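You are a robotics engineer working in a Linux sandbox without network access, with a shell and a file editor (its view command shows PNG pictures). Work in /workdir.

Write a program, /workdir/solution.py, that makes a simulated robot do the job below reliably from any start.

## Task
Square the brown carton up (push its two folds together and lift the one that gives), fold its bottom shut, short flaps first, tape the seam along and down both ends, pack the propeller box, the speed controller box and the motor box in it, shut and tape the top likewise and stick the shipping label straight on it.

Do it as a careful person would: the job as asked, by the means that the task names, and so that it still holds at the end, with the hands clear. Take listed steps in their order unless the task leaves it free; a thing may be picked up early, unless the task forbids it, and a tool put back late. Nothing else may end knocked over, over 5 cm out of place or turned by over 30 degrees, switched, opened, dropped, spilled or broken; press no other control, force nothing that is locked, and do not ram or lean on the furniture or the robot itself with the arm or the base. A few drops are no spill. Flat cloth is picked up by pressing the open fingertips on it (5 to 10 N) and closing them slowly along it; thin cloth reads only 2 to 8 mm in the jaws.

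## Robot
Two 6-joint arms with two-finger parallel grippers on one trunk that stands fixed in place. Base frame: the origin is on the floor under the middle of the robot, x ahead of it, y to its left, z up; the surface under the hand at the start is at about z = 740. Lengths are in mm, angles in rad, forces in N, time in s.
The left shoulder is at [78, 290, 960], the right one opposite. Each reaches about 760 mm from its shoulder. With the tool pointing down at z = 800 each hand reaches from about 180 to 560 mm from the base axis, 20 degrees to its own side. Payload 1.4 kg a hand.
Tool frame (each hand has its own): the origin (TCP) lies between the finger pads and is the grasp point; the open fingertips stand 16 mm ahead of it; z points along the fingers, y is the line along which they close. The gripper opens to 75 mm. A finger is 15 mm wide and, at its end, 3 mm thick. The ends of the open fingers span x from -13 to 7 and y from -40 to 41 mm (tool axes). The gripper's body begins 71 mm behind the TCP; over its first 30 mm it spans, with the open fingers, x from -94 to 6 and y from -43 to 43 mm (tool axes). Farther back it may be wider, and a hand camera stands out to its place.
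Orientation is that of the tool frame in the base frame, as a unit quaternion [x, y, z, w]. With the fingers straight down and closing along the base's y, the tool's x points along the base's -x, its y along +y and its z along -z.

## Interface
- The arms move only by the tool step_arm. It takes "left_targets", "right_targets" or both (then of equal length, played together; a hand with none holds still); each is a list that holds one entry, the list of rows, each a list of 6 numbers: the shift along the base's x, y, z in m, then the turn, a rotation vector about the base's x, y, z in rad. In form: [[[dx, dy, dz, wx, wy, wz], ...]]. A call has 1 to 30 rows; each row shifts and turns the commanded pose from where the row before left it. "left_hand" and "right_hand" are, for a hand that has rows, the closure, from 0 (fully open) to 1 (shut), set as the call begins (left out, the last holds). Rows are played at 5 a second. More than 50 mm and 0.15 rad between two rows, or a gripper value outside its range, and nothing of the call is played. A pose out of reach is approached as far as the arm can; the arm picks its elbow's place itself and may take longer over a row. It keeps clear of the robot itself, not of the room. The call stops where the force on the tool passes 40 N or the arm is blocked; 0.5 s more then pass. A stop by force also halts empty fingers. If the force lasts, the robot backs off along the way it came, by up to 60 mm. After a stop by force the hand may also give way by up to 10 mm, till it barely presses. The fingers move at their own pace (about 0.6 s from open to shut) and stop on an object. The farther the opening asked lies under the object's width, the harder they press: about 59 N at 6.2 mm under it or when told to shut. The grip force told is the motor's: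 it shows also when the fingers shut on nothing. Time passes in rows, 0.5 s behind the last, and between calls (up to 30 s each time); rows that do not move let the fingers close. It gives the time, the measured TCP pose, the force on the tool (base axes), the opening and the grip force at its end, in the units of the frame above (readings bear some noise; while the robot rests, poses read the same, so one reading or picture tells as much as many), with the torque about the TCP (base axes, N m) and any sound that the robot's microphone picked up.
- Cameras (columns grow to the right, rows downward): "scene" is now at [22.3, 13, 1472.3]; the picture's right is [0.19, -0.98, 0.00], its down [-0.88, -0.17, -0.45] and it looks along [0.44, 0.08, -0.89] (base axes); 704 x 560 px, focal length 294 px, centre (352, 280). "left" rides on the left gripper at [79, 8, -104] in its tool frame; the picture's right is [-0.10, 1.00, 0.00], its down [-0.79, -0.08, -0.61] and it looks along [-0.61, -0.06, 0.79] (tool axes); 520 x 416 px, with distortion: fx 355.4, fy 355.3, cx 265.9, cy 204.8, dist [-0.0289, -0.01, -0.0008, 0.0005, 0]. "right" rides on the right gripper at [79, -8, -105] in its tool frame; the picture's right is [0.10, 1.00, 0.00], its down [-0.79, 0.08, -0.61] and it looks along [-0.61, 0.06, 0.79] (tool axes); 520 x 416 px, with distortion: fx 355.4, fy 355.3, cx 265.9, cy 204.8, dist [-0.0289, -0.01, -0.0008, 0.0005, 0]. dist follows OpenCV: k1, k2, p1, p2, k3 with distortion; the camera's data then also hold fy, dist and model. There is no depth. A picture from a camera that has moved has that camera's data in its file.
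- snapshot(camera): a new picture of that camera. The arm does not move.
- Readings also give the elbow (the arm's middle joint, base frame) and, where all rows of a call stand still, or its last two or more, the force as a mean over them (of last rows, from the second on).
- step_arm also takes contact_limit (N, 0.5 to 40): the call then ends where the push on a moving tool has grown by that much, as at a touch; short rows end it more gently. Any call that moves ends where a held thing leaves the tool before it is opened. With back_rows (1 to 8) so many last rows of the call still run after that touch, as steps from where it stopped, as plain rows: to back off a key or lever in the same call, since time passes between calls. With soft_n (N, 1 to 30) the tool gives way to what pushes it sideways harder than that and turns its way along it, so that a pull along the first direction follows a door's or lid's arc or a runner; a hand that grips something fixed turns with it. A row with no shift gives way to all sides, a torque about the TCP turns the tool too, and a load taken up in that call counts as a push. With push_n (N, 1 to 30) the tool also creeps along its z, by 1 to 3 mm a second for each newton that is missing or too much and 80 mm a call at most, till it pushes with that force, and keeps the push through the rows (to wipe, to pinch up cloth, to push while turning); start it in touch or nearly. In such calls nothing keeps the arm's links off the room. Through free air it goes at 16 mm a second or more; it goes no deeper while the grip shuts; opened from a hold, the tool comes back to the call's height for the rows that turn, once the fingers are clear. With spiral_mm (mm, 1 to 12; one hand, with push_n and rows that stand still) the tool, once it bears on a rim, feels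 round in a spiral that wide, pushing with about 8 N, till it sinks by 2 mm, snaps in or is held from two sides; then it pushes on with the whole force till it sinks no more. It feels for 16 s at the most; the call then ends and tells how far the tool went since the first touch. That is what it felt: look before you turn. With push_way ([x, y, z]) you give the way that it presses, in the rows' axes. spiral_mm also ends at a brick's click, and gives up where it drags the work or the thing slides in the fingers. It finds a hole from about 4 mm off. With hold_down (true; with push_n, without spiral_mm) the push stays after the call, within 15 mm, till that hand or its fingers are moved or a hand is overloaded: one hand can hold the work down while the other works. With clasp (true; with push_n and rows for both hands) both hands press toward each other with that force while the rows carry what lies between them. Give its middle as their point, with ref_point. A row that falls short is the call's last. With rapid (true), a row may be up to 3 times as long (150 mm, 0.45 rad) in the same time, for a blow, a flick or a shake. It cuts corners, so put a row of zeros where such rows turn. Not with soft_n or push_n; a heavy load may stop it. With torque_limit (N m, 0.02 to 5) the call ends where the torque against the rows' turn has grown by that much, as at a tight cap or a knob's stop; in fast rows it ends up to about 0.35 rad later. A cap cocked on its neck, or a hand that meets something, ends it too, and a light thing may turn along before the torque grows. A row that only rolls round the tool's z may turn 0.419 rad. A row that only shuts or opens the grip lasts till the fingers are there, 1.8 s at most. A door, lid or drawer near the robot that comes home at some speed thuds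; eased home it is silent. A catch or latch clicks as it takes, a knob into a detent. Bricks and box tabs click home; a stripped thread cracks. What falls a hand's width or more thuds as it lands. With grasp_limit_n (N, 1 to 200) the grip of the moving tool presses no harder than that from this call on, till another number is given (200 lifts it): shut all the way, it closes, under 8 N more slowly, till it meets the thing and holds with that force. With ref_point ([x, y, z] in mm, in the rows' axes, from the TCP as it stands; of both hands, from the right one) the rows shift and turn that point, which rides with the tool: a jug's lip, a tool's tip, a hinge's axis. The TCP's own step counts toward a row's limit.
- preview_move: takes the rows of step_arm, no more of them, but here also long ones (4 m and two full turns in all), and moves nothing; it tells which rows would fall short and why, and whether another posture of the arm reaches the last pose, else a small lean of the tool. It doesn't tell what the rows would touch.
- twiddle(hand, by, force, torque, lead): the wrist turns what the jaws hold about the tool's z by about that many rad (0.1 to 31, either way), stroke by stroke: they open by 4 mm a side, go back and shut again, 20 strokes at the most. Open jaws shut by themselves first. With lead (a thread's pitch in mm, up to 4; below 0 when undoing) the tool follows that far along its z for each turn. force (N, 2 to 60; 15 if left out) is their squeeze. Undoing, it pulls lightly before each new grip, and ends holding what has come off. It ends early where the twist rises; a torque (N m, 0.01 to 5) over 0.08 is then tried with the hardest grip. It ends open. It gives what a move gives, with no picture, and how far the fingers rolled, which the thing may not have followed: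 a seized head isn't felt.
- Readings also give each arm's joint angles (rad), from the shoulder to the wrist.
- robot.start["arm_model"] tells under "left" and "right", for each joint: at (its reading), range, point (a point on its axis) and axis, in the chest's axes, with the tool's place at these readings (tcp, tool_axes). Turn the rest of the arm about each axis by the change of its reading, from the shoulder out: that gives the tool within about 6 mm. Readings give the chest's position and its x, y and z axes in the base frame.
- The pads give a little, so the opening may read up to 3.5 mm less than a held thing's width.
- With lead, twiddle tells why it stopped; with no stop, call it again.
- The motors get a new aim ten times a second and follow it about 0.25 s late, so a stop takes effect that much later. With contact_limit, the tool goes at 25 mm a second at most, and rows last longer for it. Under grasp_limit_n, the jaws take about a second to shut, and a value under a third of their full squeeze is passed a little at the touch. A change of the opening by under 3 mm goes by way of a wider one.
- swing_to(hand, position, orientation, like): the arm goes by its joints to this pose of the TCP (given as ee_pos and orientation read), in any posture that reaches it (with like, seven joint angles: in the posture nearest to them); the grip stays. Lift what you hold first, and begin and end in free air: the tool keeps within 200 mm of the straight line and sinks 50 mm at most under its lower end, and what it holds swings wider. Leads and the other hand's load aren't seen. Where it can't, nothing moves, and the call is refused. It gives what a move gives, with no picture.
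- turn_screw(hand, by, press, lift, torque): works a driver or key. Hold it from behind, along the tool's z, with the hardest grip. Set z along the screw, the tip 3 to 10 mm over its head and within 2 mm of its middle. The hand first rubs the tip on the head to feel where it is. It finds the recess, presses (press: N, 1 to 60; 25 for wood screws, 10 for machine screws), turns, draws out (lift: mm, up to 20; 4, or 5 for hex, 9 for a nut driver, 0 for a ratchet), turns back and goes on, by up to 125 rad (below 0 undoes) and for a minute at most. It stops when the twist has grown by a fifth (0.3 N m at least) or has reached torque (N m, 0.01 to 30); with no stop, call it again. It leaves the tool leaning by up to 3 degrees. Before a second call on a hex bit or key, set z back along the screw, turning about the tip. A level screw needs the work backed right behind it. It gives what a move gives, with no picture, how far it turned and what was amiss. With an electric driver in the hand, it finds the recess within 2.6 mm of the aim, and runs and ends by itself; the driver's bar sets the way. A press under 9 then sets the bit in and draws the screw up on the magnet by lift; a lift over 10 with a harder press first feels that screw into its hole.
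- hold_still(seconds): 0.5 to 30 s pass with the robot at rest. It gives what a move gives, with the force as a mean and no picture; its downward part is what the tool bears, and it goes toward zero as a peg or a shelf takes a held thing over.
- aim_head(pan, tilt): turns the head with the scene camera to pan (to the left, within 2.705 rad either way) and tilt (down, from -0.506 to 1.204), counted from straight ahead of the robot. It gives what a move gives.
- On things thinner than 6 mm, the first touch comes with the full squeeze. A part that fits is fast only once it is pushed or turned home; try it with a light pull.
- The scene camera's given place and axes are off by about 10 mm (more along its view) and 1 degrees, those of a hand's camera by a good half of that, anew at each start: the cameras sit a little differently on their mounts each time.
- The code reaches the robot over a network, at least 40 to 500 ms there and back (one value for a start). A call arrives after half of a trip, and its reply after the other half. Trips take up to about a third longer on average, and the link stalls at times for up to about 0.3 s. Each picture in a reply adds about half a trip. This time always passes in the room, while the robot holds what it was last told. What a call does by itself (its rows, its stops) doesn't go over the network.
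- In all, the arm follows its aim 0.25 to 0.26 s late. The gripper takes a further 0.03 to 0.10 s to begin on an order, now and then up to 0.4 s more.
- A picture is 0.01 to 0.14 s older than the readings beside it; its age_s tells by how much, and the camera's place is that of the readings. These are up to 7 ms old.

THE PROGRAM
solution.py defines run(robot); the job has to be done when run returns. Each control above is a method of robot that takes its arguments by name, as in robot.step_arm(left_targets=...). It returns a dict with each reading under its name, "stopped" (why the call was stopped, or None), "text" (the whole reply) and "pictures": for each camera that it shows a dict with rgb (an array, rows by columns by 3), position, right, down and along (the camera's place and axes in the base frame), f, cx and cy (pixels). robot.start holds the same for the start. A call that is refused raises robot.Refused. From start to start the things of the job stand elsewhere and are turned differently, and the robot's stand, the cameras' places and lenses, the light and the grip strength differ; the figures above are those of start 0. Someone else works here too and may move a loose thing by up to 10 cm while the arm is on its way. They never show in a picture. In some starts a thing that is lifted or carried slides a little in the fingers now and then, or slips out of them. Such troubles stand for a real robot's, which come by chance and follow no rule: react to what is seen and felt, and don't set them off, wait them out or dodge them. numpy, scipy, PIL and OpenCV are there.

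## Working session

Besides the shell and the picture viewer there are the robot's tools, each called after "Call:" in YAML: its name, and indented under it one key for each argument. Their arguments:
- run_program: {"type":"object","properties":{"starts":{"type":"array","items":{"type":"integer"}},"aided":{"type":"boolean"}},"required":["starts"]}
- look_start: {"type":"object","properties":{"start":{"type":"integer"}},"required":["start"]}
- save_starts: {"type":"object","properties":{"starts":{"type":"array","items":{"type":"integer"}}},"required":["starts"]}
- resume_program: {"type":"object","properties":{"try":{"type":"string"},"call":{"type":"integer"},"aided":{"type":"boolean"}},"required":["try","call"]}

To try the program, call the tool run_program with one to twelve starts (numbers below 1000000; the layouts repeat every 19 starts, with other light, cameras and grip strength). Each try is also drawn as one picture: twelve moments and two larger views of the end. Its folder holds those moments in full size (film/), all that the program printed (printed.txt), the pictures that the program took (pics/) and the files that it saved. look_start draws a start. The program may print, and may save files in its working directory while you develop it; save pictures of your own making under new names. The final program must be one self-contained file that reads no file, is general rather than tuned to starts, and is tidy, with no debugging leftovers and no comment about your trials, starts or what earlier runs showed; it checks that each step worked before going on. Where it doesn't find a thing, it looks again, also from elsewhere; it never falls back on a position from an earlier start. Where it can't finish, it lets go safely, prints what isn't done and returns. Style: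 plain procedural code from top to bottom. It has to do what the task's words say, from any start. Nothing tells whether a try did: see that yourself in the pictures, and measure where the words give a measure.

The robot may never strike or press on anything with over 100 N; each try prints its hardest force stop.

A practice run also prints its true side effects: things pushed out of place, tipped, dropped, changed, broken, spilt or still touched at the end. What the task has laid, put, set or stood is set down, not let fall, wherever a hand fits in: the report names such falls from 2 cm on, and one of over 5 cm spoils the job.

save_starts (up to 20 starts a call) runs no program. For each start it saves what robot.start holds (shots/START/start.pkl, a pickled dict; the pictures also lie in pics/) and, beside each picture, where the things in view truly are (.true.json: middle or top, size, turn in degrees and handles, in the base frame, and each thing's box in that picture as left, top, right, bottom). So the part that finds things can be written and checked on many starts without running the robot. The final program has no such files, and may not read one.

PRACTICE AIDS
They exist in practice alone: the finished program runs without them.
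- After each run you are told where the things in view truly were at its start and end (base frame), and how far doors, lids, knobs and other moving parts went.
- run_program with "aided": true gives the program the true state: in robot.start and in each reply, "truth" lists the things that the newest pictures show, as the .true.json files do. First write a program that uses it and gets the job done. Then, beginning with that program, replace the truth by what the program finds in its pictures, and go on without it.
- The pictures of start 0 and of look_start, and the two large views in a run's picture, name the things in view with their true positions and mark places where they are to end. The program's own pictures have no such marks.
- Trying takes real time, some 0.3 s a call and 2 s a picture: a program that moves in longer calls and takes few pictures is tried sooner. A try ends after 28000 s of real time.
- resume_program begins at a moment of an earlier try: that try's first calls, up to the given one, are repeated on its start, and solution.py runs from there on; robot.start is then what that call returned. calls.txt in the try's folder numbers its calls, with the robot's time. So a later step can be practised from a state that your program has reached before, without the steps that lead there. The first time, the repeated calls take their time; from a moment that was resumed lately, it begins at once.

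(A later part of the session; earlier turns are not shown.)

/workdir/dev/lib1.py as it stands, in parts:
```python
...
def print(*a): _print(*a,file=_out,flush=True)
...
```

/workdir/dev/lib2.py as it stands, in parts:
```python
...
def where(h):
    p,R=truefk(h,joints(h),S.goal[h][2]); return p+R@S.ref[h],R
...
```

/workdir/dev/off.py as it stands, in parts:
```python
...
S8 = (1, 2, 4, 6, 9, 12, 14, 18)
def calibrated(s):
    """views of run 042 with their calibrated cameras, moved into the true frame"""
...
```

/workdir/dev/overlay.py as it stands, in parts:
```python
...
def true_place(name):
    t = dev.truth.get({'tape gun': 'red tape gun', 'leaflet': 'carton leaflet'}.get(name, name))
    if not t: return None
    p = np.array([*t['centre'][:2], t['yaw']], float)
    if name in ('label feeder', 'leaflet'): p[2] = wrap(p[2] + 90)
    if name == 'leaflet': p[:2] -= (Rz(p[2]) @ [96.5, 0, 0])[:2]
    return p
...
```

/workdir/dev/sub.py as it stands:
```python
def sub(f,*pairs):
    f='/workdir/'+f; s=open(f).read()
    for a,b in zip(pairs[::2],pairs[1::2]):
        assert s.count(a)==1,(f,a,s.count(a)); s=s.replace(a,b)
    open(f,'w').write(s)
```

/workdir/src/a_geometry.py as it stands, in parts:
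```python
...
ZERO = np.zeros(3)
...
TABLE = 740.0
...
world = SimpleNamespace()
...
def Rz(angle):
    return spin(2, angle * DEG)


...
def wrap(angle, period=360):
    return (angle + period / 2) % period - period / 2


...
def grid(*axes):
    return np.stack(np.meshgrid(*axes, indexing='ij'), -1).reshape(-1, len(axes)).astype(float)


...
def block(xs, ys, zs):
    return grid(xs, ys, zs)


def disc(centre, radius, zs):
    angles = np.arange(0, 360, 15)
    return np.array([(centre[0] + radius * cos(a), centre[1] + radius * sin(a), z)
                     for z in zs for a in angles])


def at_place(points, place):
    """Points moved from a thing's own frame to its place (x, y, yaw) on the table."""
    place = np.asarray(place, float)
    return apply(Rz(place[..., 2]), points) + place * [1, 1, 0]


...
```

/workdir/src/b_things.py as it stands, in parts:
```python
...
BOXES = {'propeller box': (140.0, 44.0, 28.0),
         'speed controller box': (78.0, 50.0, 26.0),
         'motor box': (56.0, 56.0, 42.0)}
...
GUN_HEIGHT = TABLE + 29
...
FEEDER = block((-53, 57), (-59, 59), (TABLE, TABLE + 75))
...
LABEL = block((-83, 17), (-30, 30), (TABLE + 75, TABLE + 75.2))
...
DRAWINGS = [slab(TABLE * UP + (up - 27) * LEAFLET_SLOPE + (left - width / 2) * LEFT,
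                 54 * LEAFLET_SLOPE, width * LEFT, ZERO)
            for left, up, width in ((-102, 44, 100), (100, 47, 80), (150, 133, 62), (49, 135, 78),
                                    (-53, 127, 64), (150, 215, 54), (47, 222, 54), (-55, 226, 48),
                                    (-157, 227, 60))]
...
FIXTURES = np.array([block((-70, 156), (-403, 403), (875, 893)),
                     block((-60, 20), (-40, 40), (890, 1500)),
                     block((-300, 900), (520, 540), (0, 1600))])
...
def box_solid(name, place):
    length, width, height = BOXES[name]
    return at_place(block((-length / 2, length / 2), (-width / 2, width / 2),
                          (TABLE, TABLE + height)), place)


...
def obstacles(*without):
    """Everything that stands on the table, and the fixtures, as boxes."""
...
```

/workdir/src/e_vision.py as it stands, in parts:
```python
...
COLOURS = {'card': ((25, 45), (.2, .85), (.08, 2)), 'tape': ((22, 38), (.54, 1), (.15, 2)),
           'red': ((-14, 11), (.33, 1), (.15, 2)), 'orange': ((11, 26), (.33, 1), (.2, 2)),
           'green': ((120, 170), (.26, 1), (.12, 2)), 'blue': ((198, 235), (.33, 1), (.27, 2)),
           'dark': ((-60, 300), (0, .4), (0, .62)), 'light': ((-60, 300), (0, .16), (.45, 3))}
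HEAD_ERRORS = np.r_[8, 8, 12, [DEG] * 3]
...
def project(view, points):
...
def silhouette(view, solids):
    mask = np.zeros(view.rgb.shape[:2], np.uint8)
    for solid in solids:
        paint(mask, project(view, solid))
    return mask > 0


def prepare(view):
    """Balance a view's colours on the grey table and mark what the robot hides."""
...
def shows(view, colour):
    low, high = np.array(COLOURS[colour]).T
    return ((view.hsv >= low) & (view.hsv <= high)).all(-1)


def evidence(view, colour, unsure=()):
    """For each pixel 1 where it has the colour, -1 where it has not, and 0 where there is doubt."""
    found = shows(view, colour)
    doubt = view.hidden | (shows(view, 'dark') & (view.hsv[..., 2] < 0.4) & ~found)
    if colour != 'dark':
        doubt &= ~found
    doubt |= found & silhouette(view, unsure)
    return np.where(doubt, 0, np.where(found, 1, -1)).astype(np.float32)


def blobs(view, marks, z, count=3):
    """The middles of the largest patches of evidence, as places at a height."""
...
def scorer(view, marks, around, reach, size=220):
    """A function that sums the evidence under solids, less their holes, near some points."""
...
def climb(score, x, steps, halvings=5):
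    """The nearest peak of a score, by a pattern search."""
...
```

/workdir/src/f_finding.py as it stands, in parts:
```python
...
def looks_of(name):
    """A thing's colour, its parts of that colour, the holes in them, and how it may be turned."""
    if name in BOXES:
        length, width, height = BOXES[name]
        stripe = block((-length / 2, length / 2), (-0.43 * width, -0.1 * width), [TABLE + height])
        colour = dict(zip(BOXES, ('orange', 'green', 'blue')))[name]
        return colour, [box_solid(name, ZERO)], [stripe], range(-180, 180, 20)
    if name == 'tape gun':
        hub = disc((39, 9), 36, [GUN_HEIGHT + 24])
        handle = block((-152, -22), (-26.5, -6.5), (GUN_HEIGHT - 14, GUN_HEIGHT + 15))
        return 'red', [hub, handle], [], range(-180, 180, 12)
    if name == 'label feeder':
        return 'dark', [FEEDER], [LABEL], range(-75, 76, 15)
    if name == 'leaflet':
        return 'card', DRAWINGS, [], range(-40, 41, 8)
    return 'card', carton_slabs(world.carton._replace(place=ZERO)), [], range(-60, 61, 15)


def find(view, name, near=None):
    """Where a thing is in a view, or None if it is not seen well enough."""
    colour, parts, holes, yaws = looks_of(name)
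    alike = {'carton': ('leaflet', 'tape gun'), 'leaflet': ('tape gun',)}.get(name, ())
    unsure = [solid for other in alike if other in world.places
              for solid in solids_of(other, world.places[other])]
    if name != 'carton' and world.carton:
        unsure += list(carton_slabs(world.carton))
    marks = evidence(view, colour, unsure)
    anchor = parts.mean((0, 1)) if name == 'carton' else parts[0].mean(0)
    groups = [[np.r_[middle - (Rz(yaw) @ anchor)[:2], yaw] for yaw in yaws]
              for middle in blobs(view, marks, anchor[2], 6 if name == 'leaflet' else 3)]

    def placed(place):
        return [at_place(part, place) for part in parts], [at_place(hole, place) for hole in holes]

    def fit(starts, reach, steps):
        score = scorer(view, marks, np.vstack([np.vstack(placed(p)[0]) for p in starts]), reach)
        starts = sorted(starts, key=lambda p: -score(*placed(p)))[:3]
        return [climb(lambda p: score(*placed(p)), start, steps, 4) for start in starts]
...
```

View /tmp/m.png

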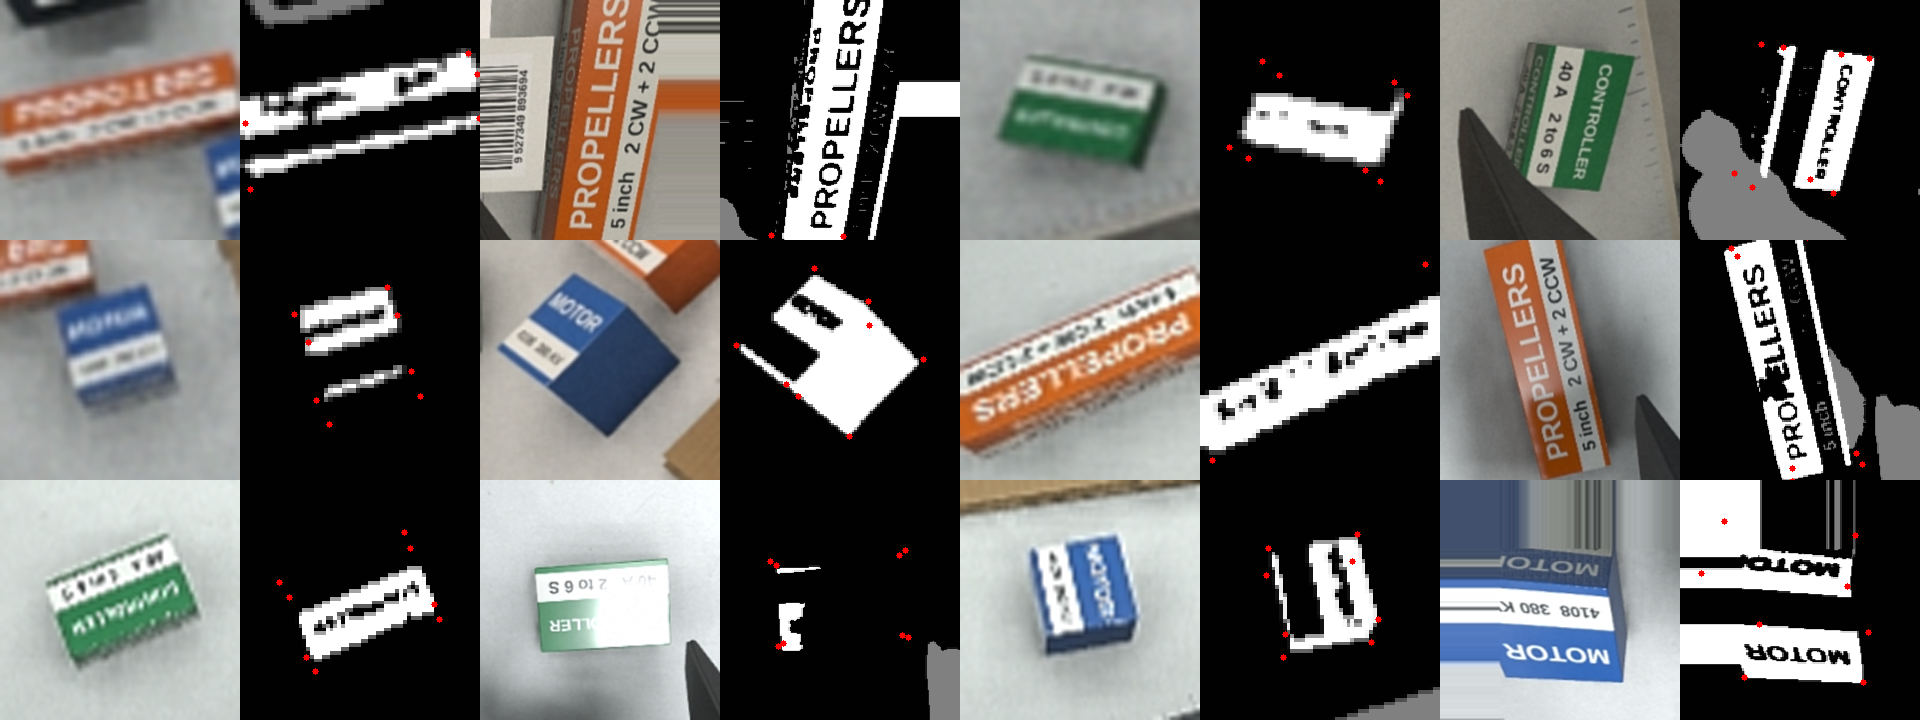

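```bash
cd /workdir && python3 - <<'EOF'
exec(open('dev/sub.py').read())
sub('src/f_finding.py','''        stripe = block((-length / 2, length / 2), (-0.43 * width, -0.1 * width), [TABLE + height])
        colour = dict(zip(BOXES, ('orange', 'green', 'blue')))[name]
        return colour, [box_solid(name, ZERO)], [stripe], range(-180, 180, 20)
''','''        xs, ys, top = (-length / 2, length / 2), (-width / 2, width / 2), TABLE + height
        parts = [block(xs, ys, (top - height / 4, top))] + [block([x], ys, (TABLE, top)) for x in xs]
        stripe = block(xs, (-0.43 * width, -0.1 * width), [top])
        return dict(zip(BOXES, ('orange', 'green', 'blue')))[name], parts, [stripe], range(-180, 180, 20)
''','''return 'dark', [FEEDER]''','''return 'slate', [FEEDER]''',
'''    marks = evidence(view, colour, unsure)
''','''    marks = evidence(view, colour, unsure)
    if name in BOXES:   # fill in the lettering
        marks = cv2.morphologyEx(marks, cv2.MORPH_CLOSE, np.ones((3, 3) if view.camera == 'scene' else (9, 9)))
''')
sub('src/e_vision.py',"""(.33, 1), (.2, 2)),
           'green': ((120, 170), (.26, 1), (.12, 2)), 'blue': ((198, 235), (.33, 1), (.27, 2)),
           'dark': ((-60, 300), (0, .4), (0, .62)), 'light'""","""(.28, 1), (.2, 2)),
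           'green': ((120, 170), (.22, 1), (.12, 2)), 'blue': ((198, 235), (.28, 1), (.27, 2)),
           'slate': ((180, 260), (.06, .36), (.08, .6)), 'dark': ((-60, 300), (0, .4), (0, .4)),
           'light'""",
"""    doubt = view.hidden | (shows(view, 'dark') & (view.hsv[..., 2] < 0.4) & ~found)
    if colour != 'dark':
        doubt &= ~found
    doubt |= found & silhouette(view, unsure)
""","""    doubt = np.where(found, silhouette(view, unsure), view.hidden | shows(view, 'dark'))
    if colour == 'slate':
        doubt |= view.hidden
""")
EOF
cat > /tmp/t6.py <<'EOF'
exec(open('/workdir/dev/off.py').read())
import time
HE={n:[] for n in ('tape gun','label feeder',*BOXES)}
for s in S8:
    vs=calibrated(s); true=world.carton; t0=time.time()
    def err(p,t): return np.r_[(Rz(-t[2])@np.r_[p[:2]-t[:2],0])[:2],wrap(p[2]-t[2])]
    for v in (vs[0],):
        prepare(v); world.places={}; o=[]
        for n in ('tape gun','leaflet','label feeder',*BOXES):
            p=find(v,n); t=true_place(n)
            if p is None or t is None: o.append('%s NONE %s %.2f'%(n[:4],p,world.quality)); continue
            world.places[n]=p; o.append('%s %s %.2f'%(n[:4],err(p,t),world.quality))
        print(s,' '.join(o))
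    for v in vs[1:-1]:
        for n in HE:
            t=true_place(n); P=np.r_[t[:2],765]
            if (np.abs(project(v,P)-[260,130])<[190,90]).all() and norm(v.p-P)<380 and not v.hidden[tuple(project(v,P).astype(int)[::-1])]:
                p=find(v,n,t+[5,5,4]); HE[n].append('%d:%s %.2f'%(s,None if p is None else err(p,t).round().astype(int),world.quality))
for n in HE: print(n,' '.join(HE[n]))
EOF
time python3 /tmp/t6.py
```

```text
1 tape [-1.1  2.   0.1] 0.63 leaf [ 9.1 -5.3  1. ] 0.47 labe [ 2.  -1.7 -0.2] 0.50 prop [1.2 0.  0. ] 0.68 spee [  -1.5   19.6 -179.2] 0.41 moto [ 2.  -1.5  0.2] 0.52
2 tape [0.5 2.4 1.4] 0.68 leaf [ 2.9 -2.3  0.8] 0.43 labe [-0.3 -2.   2.9] 0.34 prop [2.7 0.9 0.5] 0.68 spee [   0.7   16.6 -179.1] 0.40 moto [1.4 3.1 2.1] 0.57
4 tape [-1.2  3.   0.2] 0.72 leaf [ 3.1 -7.5  0.5] 0.47 labe [-1.1 -2.1 -0.2] 0.44 prop [-4.2 -0.1 -0.2] 0.73 spee [ 1.9 -2.4  0.8] 0.52 moto [ 1.9  0.9 -1.5] 0.55
6 tape [2.  1.8 0.2] 0.75 leaf [ 3.3 -0.4  1.2] 0.49 labe [-0.3 -1.   1.1] 0.40 prop [1.9 3.2 0.2] 0.65 spee [-1.7 -2.8  1.2] 0.57 moto [ 14.5   2.9 -76.2] 0.43
9 tape [-0.1  1.7  0.4] 0.74 leaf [ 5.6 -4.6  0.1] 0.43 labe [-1.9  0.  -1.2] 0.58 prop [ 0.9 -4.5  0.2] 0.78 spee [  -3.1   25.5 -178.5] 0.63 moto [-8.3  0.2 75.5] 0.32
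12 tape [ 0.8  2.4 -0.1] 0.71 leaf [ 4.7 -4.4  1. ] 0.46 labe [ 1.  -4.2 -0.1] 0.59 prop [-1.2  2.   0.6] 0.65 spee [  -4.3   26.3 -178.8] 0.53 moto [-6.7 -2.2 77.2] 0.31
14 tape [0.4 0.4 1.4] 0.69 leaf [ 8.8 -1.7  0.5] 0.40 labe [-0.4 -0.5  0. ] 0.46 prop [-0.7  2.3  0.9] 0.72 spee [  -1.1   21.  -178.6] 0.44 moto [ 0.6 -0.5 -0.2] 0.55
18 tape [1.3 1.7 1.2] 0.76 leaf [ 9.1 -6.2  1.8] 0.27 labe [-2.5 -0.9  0.8] 0.59 prop [-4.1  5.6  0.8] 0.73 spee [  -1.9   22.7 -179.4] 0.53 moto [-0.5  0.4 -0.8] 0.56
tape gun 1:[-2  0  0] 0.92 2:[0 0 1] 0.90 4:[0 1 0] 0.94 6:[-1  1  0] 0.91 9:[-2  1  1] 0.96 12:[0 1 1] 0.93 14:[-1  0  1] 0.89 18:[-1  0  1] 0.90
label feeder 1:[6 0 0] 0.95 2:[-4  0  1] 0.60 2:[-2 -2  0] 0.86 4:[-3  1  0] 0.76 6:[0 2 0] 0.81 9:[ 1 -1  0] 0.87 12:[-1 -1  1] 0.86 18:[-5 -1  0] 0.82
propeller box 1:[-3  2  0] 0.75 2:[-50  -4   0] 0.27 2:[ 2 -1  0] 0.92 4:[34  4  0] 0.45 6:[1 0 0] 0.75 9:[0 1 0] 0.91 12:[2 0 0] 0.55 14:[36 -2 -1] 0.25 14:[ 1  3 -1] 0.95 18:[1 6 0] 0.93
speed controller box 1:[ 4 -2  0] 0.82 2:[-1  3  0] 0.89 2:[-1  3  0] 0.33 4:[ -2  22 178] 0.64 6:[-3  2 -2] 0.35 6:[-4  1  0] 0.71 9:[2 0 1] 0.79 9:[-1 -1  0] 0.40 12:[4 3 0] 0.39 14:[4 1 0] 0.73 18:None -0.59
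motor box 1:[1 1 1] 0.67 1:None 0.04 2:None 0.16 2:None 0.08 4:[-1 -2  2] 0.54 4:[ 2 -1  0] 0.34 6:[ 2 -1  0] 0.65 9:[ 0 -1  0] 0.55 9:None 0.09 12:[-1  0  0] 0.72 12:None -0.13 14:[ 3 -1  0] 0.68 14:[ 1 -4  0] 0.34 18:[ 0 -1  2] 0.76 18:None -0.59 18:None -0.93
real	0m19.140s
user	0m18.975s
sys	0m0.427s
```

```bash
cd /workdir && cat > /tmp/t5.py <<'EOF'
exec(open('/workdir/dev/off.py').read())
np.set_printoptions(precision=2)
for s in S8:
    vs=calibrated(s); v=prepare(vs[0]); o=[]
    lum=v.image.min(2); top=cv2.morphologyEx(lum,cv2.MORPH_CLOSE,np.ones((3,3))); med=cv2.medianBlur((np.clip(v.image.max(2),0,2)*127).astype(np.uint8),41)/127
    busy=cv2.morphologyEx(v.image.max(2),cv2.MORPH_GRADIENT,np.ones((3,3)))/med
    for n in BOXES:
        l,w,h=BOXES[n]; r=[]
        for y in (-.27,.67):
            P=at_place(grid(np.linspace(-.4,.4,9)*l,np.array([y-.08,y,y+.08])*w,[740+h]),true_place(n)); uv=project(v,P).round().astype(int)
            r+=[np.median((top/med)[uv[:,1],uv[:,0]]),np.median(busy[uv[:,1],uv[:,0]])]
        o.append(np.array(r))
    print(s,*o)
EOF
python3 /tmp/t5.py
```

```text
1 [1.22 0.67 0.95 0.11] [1.23 0.64 0.76 0.18] [1.3  0.61 0.89 0.07]
2 [1.26 0.58 0.96 0.16] [1.2  0.56 0.9  0.1 ] [1.31 0.56 0.55 0.18]
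4 [1.29 0.78 0.68 0.21] [1.72 1.01 0.96 0.07] [1.52 0.78 0.97 0.06]
6 [1.21 0.58 0.8  0.1 ] [1.26 0.62 0.98 0.04] [1.27 0.56 0.98 0.08]
9 [1.33 1.2  0.95 0.06] [1.41 1.2  0.78 0.35] [1.31 0.8  0.86 0.19]
12 [1.26 0.87 0.92 0.14] [1.34 0.81 0.52 0.29] [1.33 0.69 0.91 0.1 ]
14 [1.35 0.78 0.48 0.27] [1.26 0.64 0.8  0.15] [1.26 0.62 0.69 0.17]
18 [1.23 0.72 0.41 0.33] [1.21 0.8  0.64 0.25] [1.27 0.71 0.98 0.07]
```

```bash
cd /workdir && cat > src/f_finding.py <<'EOF'


# ------------------------------------------------------------------ finding the things

def looks_of(name):
    """A thing's colour, its parts of that colour, its white parts, and how it may be turned."""
    if name in BOXES:
        length, width, height = BOXES[name]
        xs, ys, top = (-length / 2, length / 2), (-width / 2, width / 2), TABLE + height
        parts = [block(xs, (-0.1 * width, ys[1]), [top]), block(xs, ys, (top - height / 4, top))]
        parts += [block([x], ys, (TABLE, top)) for x in xs]
        stripe = block(xs, (-0.43 * width, -0.1 * width), [top])
        return dict(zip(BOXES, ('orange', 'green', 'blue')))[name], parts, [stripe], range(-180, 180, 15)
    if name == 'tape gun':
        hub = disc((39, 9), 36, [GUN_HEIGHT + 24])
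        handle = block((-152, -22), (-26.5, -6.5), (GUN_HEIGHT - 14, GUN_HEIGHT + 15))
        return 'red', [hub, handle], [], range(-180, 180, 12)
    if name == 'label feeder':
        return 'slate', [FEEDER], [LABEL], range(-75, 76, 15)
    return 'card', DRAWINGS, [], range(-40, 41, 8)


def without_print(view, layer):
    size = 3 if view.camera == 'scene' else 9
    return cv2.morphologyEx(layer, cv2.MORPH_CLOSE, np.ones((size, size)))


def whiteness(view):
    """Evidence for white paper, which is brighter than the table around it."""
    level = (np.clip(view.image.max(2), 0, 2) * 127).astype(np.uint8)
    around = cv2.medianBlur(level, 61 if view.camera == 'scene' else 181) / 127
    white = without_print(view, view.image.min(2)) > 1.08 * around
    return np.where(view.hidden, 0, np.where(white, 1, -1)).astype(np.float32)


def find(view, name, near=None):
    """Where a thing is in a view, or None if it is not seen well enough."""
    colour, parts, whites, yaws = looks_of(name)
    unsure = obstacles(name, *BOXES, 'label feeder')[len(FIXTURES):] if colour == 'card' else ()
    marks = evidence(view, colour, unsure)
    if name in BOXES:
        marks = without_print(view, marks)
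    white = whiteness(view) if whites else 0 * marks

    def placed(place):
        return [at_place(part, place) for part in parts], [at_place(part, place) for part in whites]

    def fit(starts, reach, steps):
        around = np.vstack([at_place(np.vstack(parts), place) for place in starts])
        coloured, blank = scorer(view, marks, around, reach), scorer(view, white, around, reach)

        def score(place):
            solids, holes = placed(place)
            return coloured(solids, holes) + (0.5 * blank(holes) if whites else 0)
        return [climb(score, start, steps, 4) for start in sorted(starts, key=score)[-4:]]

    anchor = parts[0].mean(0)
    fits = [] if near is None else fit([near], 60, (12, 12, 6))
    for middle in blobs(view, marks, anchor[2], 6 if name == 'leaflet' else 2):
        fits += fit([np.r_[middle - (Rz(yaw) @ anchor)[:2], yaw] for yaw in yaws], 30, (6, 6, 6))
    if not fits:
        return None
    place, score = fit([max(fits, key=lambda found: found[1])[0]], 12, (2, 2, 1))[0]
    solids = placed(place)[0]
    area = scorer(view, np.ones_like(marks), np.vstack(solids), 12)(solids)
    world.quality = score / max(area, 1)
    return np.r_[place[:2], wrap(place[2])] if score > max(0.2 * area, 30) else None
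EOF
time python3 /tmp/t6.py
```

```text
1 tape [-1.1  2.   0.1] 0.63 leaf [ 8.7 -4.7  1. ] 0.47 labe [ 1.2 -1.3  0.8] 0.45 prop [2.  0.7 0. ] 0.53 spee [-0.7 -2.   0.2] 0.47 moto [ 2.6 -1.2  0.2] 0.47
2 tape [-0.2  2.2  1.1] 0.68 leaf [ 3.  -2.9  1.2] 0.43 labe [-0.4 -2.1  2.6] 0.35 prop [3.5 1.2 0.5] 0.55 spee [ 0.1 -4.3 -0.5] 0.42 moto [1.3 3.4 1.4] 0.47
4 tape [-1.9  3.  -0.1] 0.71 leaf [ 3.5 -7.1  0.4] 0.47 labe [-1.6 -1.9 -0.6] 0.43 prop [-3.7 -0.1  0.6] 0.59 spee [ 1.8 -2.7  0. ] 0.47 moto [ 2.3  1.1 -1.4] 0.47
6 tape [2.1 2.1 0.4] 0.75 leaf [ 4.3 -0.5  1.8] 0.49 labe [-2.1 -0.8  0.8] 0.42 prop [2.  3.2 0.2] 0.52 spee [-1.6 -2.6  1. ] 0.48 moto [3.3 2.7 0.6] 0.55
9 tape [0.3 1.3 1. ] 0.74 leaf [ 5.6 -4.6  0.1] 0.43 labe [-2.1 -0.7 -1. ] 0.51 prop [ 1.4 -4.   0.1] 0.63 spee [-3.   3.4  1.2] 0.52 moto [-1.6 -0.3 -0.8] 0.54
12 tape [0.6 2.8 0.2] 0.70 leaf [ 3.9 -3.7  0.5] 0.46 labe [ 1.  -4.4 -0.5] 0.53 prop [-0.7  2.6  0.1] 0.54 spee [-3.7  4.1 -1.9] 0.53 moto [ 0.  -3.6 -1.6] 0.50
14 tape [ 1.3 -0.1  1.1] 0.70 leaf [ 8.3 -3.5  1.2] 0.40 labe [-0.4 -0.3  0.5] 0.41 prop [-0.   1.9  1. ] 0.59 spee [ 0.   0.1 -0.2] 0.46 moto [ 0.2 -0.8  1.5] 0.48
18 tape [-0.3  1.5  0.8] 0.76 leaf [10.2 -7.1  2. ] 0.27 labe [-2.7 -0.8  0.5] 0.54 prop [-4.1  4.8  0.5] 0.58 spee [-1.1  1.   0. ] 0.52 moto [-1.4  0.7  0.1] 0.51
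tape gun 1:[-2  0  0] 0.92 2:[0 0 1] 0.90 4:[0 1 0] 0.93 6:[-1  1  0] 0.90 9:[-2  1  1] 0.96 12:[0 1 1] 0.93 14:[-1  0  1] 0.89 18:[-1  0  1] 0.90
label feeder 1:[ 6 -1  0] 0.84 2:[-4  0  0] 0.55 2:[-2 -2  0] 0.70 4:[-3  1  0] 0.64 6:[0 2 1] 0.77 9:[ 0 -1  0] 0.76 12:[-1 -1  1] 0.77 18:[-4 -1  0] 0.71
propeller box 1:[-1  2  0] 0.65 2:[-9 -3  0] 0.25 2:[ 0 -1  0] 0.75 4:[6 5 0] 0.38 6:[2 0 0] 0.62 9:[0 1 0] 0.72 12:[2 1 0] 0.50 14:[10 -2 -2] 0.26 14:[ 1  3 -1] 0.76 18:[0 6 0] 0.66
speed controller box 1:[ 4 -2  0] 0.68 2:[-1  3  0] 0.71 2:[-1  3  0] 0.36 4:[-3  0  0] 0.58 6:[-3  2  0] 0.38 6:[-4  1  0] 0.57 9:[1 0 0] 0.67 9:[-1 -1  0] 0.40 12:[4 3 0] 0.40 14:[3 1 0] 0.61 18:None -0.28
motor box 1:[1 0 0] 0.59 1:None 0.04 2:[ 0 -1  1] 0.25 2:[-1  1  4] 0.20 4:[-1 -3  0] 0.50 4:[ 2 -1  0] 0.38 6:[ 2 -1  0] 0.57 9:[ 1 -1  0] 0.52 9:[ 0 -1  0] 0.25 12:[-1  0  2] 0.62 12:None 0.14 14:[ 3 -1  0] 0.59 14:[ 0 -4  0] 0.38 18:[ 0 -1  2] 0.69 18:None -0.23 18:None -0.44
real	0m22.683s
user	0m22.678s
sys	0m0.304s
```

```bash
cd /workdir; for f in e11 e14 e16 e23 e24; do echo "#### $f"; cat dev/$f.py; done; cat dev/dry2.py; grep -h "turn(" runs/030_start0/solution.py | tail -2
```

```text
#### e11
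def run(robot):
    begin(robot); call('aim_head',pan=-0.35,tilt=1.1)
    park_gun()
    for h in HANDS: ref(h,TIP)
    jgo(left=([355,45,800],lean(0,10)),right=([365,-345,800],lean(0,0)),left_hand=1,right_hand=1)
    go(left=([355,45,744],),right=([365,-345,743],),step=7,still=2)
    go(left=([355,28,744],None,[0,-2,0]),right=([365,-328,743],None,[0,2,0]),step=4,still=3)
    believe(p=[425,-230,746])
    go(left=([415,-52,744],lean(0,20),[.3,-2.3,0]),right=([425,-408,743],None,[.3,1.7,0]),step=8,still=3)
    go(left=([415,-40,745],),right=([425,-420,745],)); go(left=([410,-35,800],),right=([425,-425,800],))
    see('a0'); c,R=S.mem['p'],S.mem['R']; X=R[:,0]; Yw=R@LYING.T; A=c-175*X; A[2]=743.7; up=np.array([0,0,1.]); base=A-3.7*up
    ref('left',TIP+[0,3,0]); ref('right',TIP-[0,6,0])
    jgo(left=(base-12*X+30*up,Yw@Rz(15*DEG)@RL(48)),right=(base+366*X+30*up,Yw@RR(45)),left_hand=1,right_hand=1-6/75)
    go(left=(base-12*X,),right=(base+366*X,),step=5)
    L=base-4*X
    go(left=(L,None,2*X-up),right=(base+358*X,None,-2*X-up),step=3,still=3); snap('left','l0'); snap('right','r0')
    go(left=(L,None,7*X-4*up),right=(None,None,-7*X-2*up),still=2); see(); snap('left','l1'); snap('right','r1')
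    ref('right',TIP+[0,6,0])
    def C(t): return A+(210+140*np.cos(t*DEG))*X+140*np.sin(t*DEG)*up
    def to(t,F,**kw):
        d=A-C(t); d/=np.linalg.norm(d); believe(p=(A+C(t))/2,wall=t)
        go(left=(L,None,-F*(d@X)*X-4*up),right=(C(t),None,F*d),step=6,**kw)
    to(2,8); to(9,8)
    for F in (8,10,12,14,16,18):
        to(9,F,still=3); see()
        if S.mem['wall']>5 or DRY: break
    else: return
    for t,F in ((14,12),(20,9),(30,7),(60,6),(90,5),(110,5)):
        to(t,F,still=2); see('a%d'%t)
    believe(p=(A+C(90))/2,wall=90)
    go(right=(C(110),)); go(right=(C(110)+70*X+50*up,),step=8); go(left=(L-15*X+50*up,),step=8,still=3); see('b0')
    go(left=(L-40*X+120*up,),right=(C(110)+90*X+60*up,lean(60,30,-60)),still=3); see('b1')
#### e14
def run(robot):
    begin(robot,'022',40); X=S.mem['R'][:,0]; up=np.array([0,0,1.]); A=S.mem['p']-105*X-70*(np.cos(114.5*DEG)*X+np.sin(114.5*DEG)*up); L=S.goal['left'][0]
    def C(t,r=140): return A+(210+r*np.cos(t*DEG))*X+r*np.sin(t*DEG)*up
    def bel(t): believe(p=(A+C(t))/2,wall=t)
    go(right=(C(114),None,-6*up),left=(L,None,1.*X-2*up),step=8); go(left=(L,)); go(left=[(L-40*X+[-30,0,35],),(L-120*X+[-80,0,180],)]); see('a0')
    for top in (135,148,158):
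        for t in range(118,top,6): bel(t); go(right=(C(t),None,-np.interp(t,[115,135,160],[6,4.5,4])*up),step=8,still=0,quiet=True)
        bel(top); go(right=(C(top),None,-4.5*up),step=8,still=3); see('f%d'%top)
        bel(100); go(right=[(C(t),None,-np.interp(t,[90,115,135],[4,4,3])*up) for t in range(top-6,99,-6)],step=12); 
        rest=2+.6*(top-10); bel(rest); go(right=[(C(t),None,-3*up) for t in np.linspace(100,rest,4)],step=12); see(); go(right=(C(rest),)); go(right=(C(rest)+15*up,),still=4); see('b%d'%top)
        A=S.mem['p']-105*X-70*(np.cos(S.mem['wall']*DEG)*X+np.sin(S.mem['wall']*DEG)*up); t=S.mem['wall']
        if top<158:
            go(right=(C(t),),step=5); go(right=(C(t),None,-7*up)); go(right=[(C(u),None,-7*up+2*np.cos(u*DEG+.4)*-X) for u in np.linspace(t,114,6)],step=8); see()
    go(right=(C(90)+60*X+60*up,),step=12,still=3); see('c')
#### e16
def run(robot):
    begin(robot,'030',20); m=S.mem; yaw=yawof(m['R'])-5; K={'left':3,'right':1}
    for h in HANDS: ref(h,MID)
    R={'left':endtool('left',yaw,33,3),'right':endtool('right',yaw,30,6)}
    def at(t,f=1,back=0,r=55): return {h:onflap(K[h],t,r,0,R[h],f*min(3,.3+2.2*t/90),back) for h in HANDS}
    def path(ts,**k): P=[at(t,**k) for t in ts]; believe(flaps={1:ts[-1],3:ts[-1]}); return {h:[p[h] for p in P] for h in HANDS}
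    jgo(**{h:(g[0]+40*UP,g[1]) for h,g in at(0,0,25).items()},left_hand=1,right_hand=1); go(**at(0,0,12))
    for a,b in ((0,30),(30,60),(60,90),(90,120),(120,138)):
        go(**path(np.linspace(a,b,4)),step=6,still=2); see('f%d'%b)
    snap('left','l'); snap('right','r')
    go(**path(np.linspace(138,70,6),f=0),step=10,still=2); see('b')
#### e23
def lab(tag):
    snap('right',tag); t=S.truth.get('shipping label'); log('    L:',tag,t and {k:v for k,v in t.items() if k not in('box','name')})
def run(robot):
    begin(robot,'025',15); m=S.mem
    jgo(right=([400,-400,1000],lean(0,30)))
    E=np.array([0,0,16.]); ref('left',E); ref('right',ZERO); R=tool(0,60,0,90)
    jgo(left=([385,150,880],R),right=aimcam('right',[440,150,815],[.1,.75,-.6],330),left_hand=.6)
    go(left=[([400,150,817],),([434,150,817],)],step=8,still=3); lab('a0'); snap('left','l0')
    grip('left',1); lab('a1')
    go(left=([430,150,830],),step=4,still=2); lab('a2')
    go(left=([420,150,855],),step=6,still=2); lab('a3')
    go(left=([405,150,885],),step=6,still=2); lab('a4')
    go(left=([385,150,920],),step=6,still=2); lab('a5'); snap('left','l1')
    c,yaw,W,L=axes(); top=c[2]+73.6; R=tool(yaw-90,60,0,90); p=np.r_[(c+35*L)[:2],top]
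    jgo(right=aimcam('right',np.r_[c[:2],top+20],[.35,.6,-.6],300))
    go(left=([385,100,990],)); jgo(left=(p+[0,0,90],R),still=3); lab('b0'); snap('left','l2')
    go(left=(p+[0,0,45],),step=8,still=2); lab('b1')
    go(left=(p+[0,0,25],),step=5,still=2); lab('b2')
    go(left=(p+[0,0,6],),step=5,still=2); lab('b3'); snap('left','l3')
    ref('right',MID); R2=tool(yaw+60,25,0,0); q=np.r_[(c-25*L)[:2],top+3]
    jgo(right=(q+[0,0,40],R2),right_hand=1); lab('c0'); go(right=(q,),step=8,still=2); go(right=(q,R2,-5*UP),still=3); lab('c1')
    go(left=(p+[0,0,12],),left_hand=.8,still=3); lab('c2')
    go(left=(p+[0,0,12]+25*L,),step=4,still=2); lab('c3')
    go(left=(p+[0,0,40]+60*L,),step=8,still=2); lab('c4'); snap('left','l4')
    go(right=(q+50*L,R2,-5*UP),step=6,still=2); lab('c5'); go(right=(q+50*L,)); go(right=(q+[0,0,70],),step=8,still=2); lab('c6')
#### e24
def slide(k,c1,yaw1):
    m=S.mem; c0,R0=m['p'].copy(),m['R']; y0=yawof(R0); t=m['flaps'][k]; a,B=pinch(k,sidetool('left',y0,-t,74,-1),'s0')
    def body(u): return np.r_[c0[:2]+(np.array(c1)-c0[:2])*u,c0[2]],Rz((yaw1-y0)*u*DEG)@R0
    believe(*body(1)); go(left=[(body(u)[0]+body(u)[1]@a+[0,0,2],body(u)[1]@B) for u in np.linspace(0,1,5)[1:]],step=10,astep=.05,still=3); grip('left',.6)
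    p,R,F=S.goal['left']; go(left=(p-70*R[:,2],),step=10); see('s1')
def run(robot):
    begin(robot,'039',16); m=S.mem
    holdflaps(lam=42,F=11.5); c,yaw,W,L=axes(); top=c[2]+49.8; B=np.zeros(3)
    def g(s,z,l,f=ZERO): return np.r_[(c+s*L)[:2],top+z]+B,upright(l,yaw)@S.Rg,f
    def loc():
        p,R=where('right'); log('      at s %.1f w %.1f z %.1f'%((p-c)@L,(p-c)@W,p[2]-top)); return np.array([(p-c)@L,(p-c)@W,p[2]-top])
    def land(s,z,l,f=ZERO,use=(1,1,1)):
        for i in range(3):
            e=(np.array([s,0,z])-loc())*use
            if np.abs(e).max()<2 or DRY: break
            B[:]+=.8*(e[0]*L+e[1]*W+e[2]*UP); go(right=g(s,z,l,f),still=3,quiet=True)
    go(right=(S.goal['right'][0]+[0,0,40],)); jgo(right=g(-145,10,-15)); go(right=g(-135,-50,-25),step=12,still=3); land(-135,-50,-25); see('a'); guncheck()
    go(right=g(-118,-50,-25),step=5,still=1)
    p,R,F=S.goal['left']; go(left=[(p,R,F),(p,R,F-2.5*L)],right=[g(-117,-50,-25,2*L),g(-117,-50,-25,5.5*L)],still=3); loc()
    go(right=g(-117,-6,-25,5.5*L),step=5,still=2); loc()
    go(left=(p,R,F),right=[g(-117,-6,-25,1*L),g(-117,4,-22),g(-112,12,-18),g(-96,12,-12)],step=4,still=2); land(-96,11,-12)
    go(right=[g(-96,10,-12,-2*UP+.5*L),g(-96,10,-12,-7*UP+L)],still=3); loc(); see('a1')
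    for s,l in ((-70,-5),(-40,0)):
        go(right=g(s,10,l,-7*UP+L),step=5,still=2); loc()
    see('a2')
    p,R,F=S.goal['left']; go(left=(p,R,ZERO),still=2); go(left=(p+[0,0,25],),step=5,still=3); see('a3')
    R=tool(yaw-140,60,0,0); ref('left',np.array([-8,0,16.])); p=np.r_[(c+60*L+58*W)[:2],top]
    go(left=(S.goal['left'][0]+[0,40,40],)); jgo(left=(p+[0,0,40],R),left_hand=1); go(left=(p+[0,0,1],),step=8,still=2); go(left=(p,R,-11*UP),still=2); see('a4')
    for s,l in ((-10,8),(30,20),(60,35),(88,50)):
        go(right=g(s,10,l,-7*UP+L*(s<80)),step=5,astep=.05,still=2); loc()
    see('a5'); B[:]=0
    go(right=[g(92,10,52,-1*UP),g(112,14,55),g(123,6,56),g(123,-10,56)],step=4,still=2); land(120,-10,56)
    p,R,F=S.goal['left']; go(left=[(p,R,F),(p,R,F+2.5*L)],right=[g(117,-10,56,-2*L-.5*UP),g(117,-10,56,-5.5*L-UP)],still=3); loc(); see('a6')
    for z in (-20,-35,-50):
        go(right=g(117,z,56,-5.5*L-.5*UP),step=5,still=2); loc(); see('b%d'%-z)
    for l in (48,40,32):
        go(right=g(117,-50,l,-4*L),astep=.04,still=2); loc()
    go(left=(p,R,F),right=[g(120,-50,35),g(150,-30,45),g(160,30,45)],step=8); see('c')
# ideal-arm dry run of solution.py: dry2.py start
import sys,pickle,os,json,glob,time,numpy as np
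os.makedirs('/tmp/dry',exist_ok=True); os.chdir('/tmp/dry')
g={}; exec(compile(open('/workdir/solution.py').read(),'/workdir/solution.py','exec'),g); g['dev'].dry=True
s0=int(sys.argv[1]); st=pickle.load(open('/workdir/shots/%d/start.pkl'%s0,'rb'))
truth=[t for f in glob.glob('/workdir/shots/%d/pics/*.true.json'%s0) for t in json.load(open(f))['things']]
class Robot:
    Refused=Exception
    def __init__(s):
        s.start=dict(st,truth=truth); s.r=dict(s.start); s.P={h:g['chain'](h,np.array(st[h+'_joint angles'])[[0,1,3,4,5,6]])[:2] for h in g['HANDS']}
    def step_arm(s,**k):
        for h in g['HANDS']:
            if h+'_hand' in k: s.r[h+'_width']=75*(1-k[h+'_hand'])
            for row in k.get(h+'_targets',[[]])[0]:
                row=np.array(row); p,R=s.P[h]; s.P[h]=(p+row[:3]*1000,g['rotmat'](row[3:])@R)
                if np.linalg.norm(row[:3])>.05 or np.linalg.norm(row[3:])>.15: print('ROW TOO LONG')
            q=g['inverse_chain'](h,*s.P[h])[0]; s.r[h+'_joint angles']=[q[0],q[1],0,*q[2:]]
        s.r['time']+=.2*max(len(k.get(h+'_targets',[[]])[0]) for h in g['HANDS'])+1
        return dict(s.r)
    def __getattr__(s,n): return lambda **k: dict(s.r)
t=time.time(); r=Robot(); g['run'](r); print('cpu %.0f sim %.0f'%(time.time()-t,r.r['time']))
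def turn(c1,yaw1,off,lift,F=6,name='t'):
    turn([410,-110,859.6],0,(0,10),(845,885,895,890),F=5)
```

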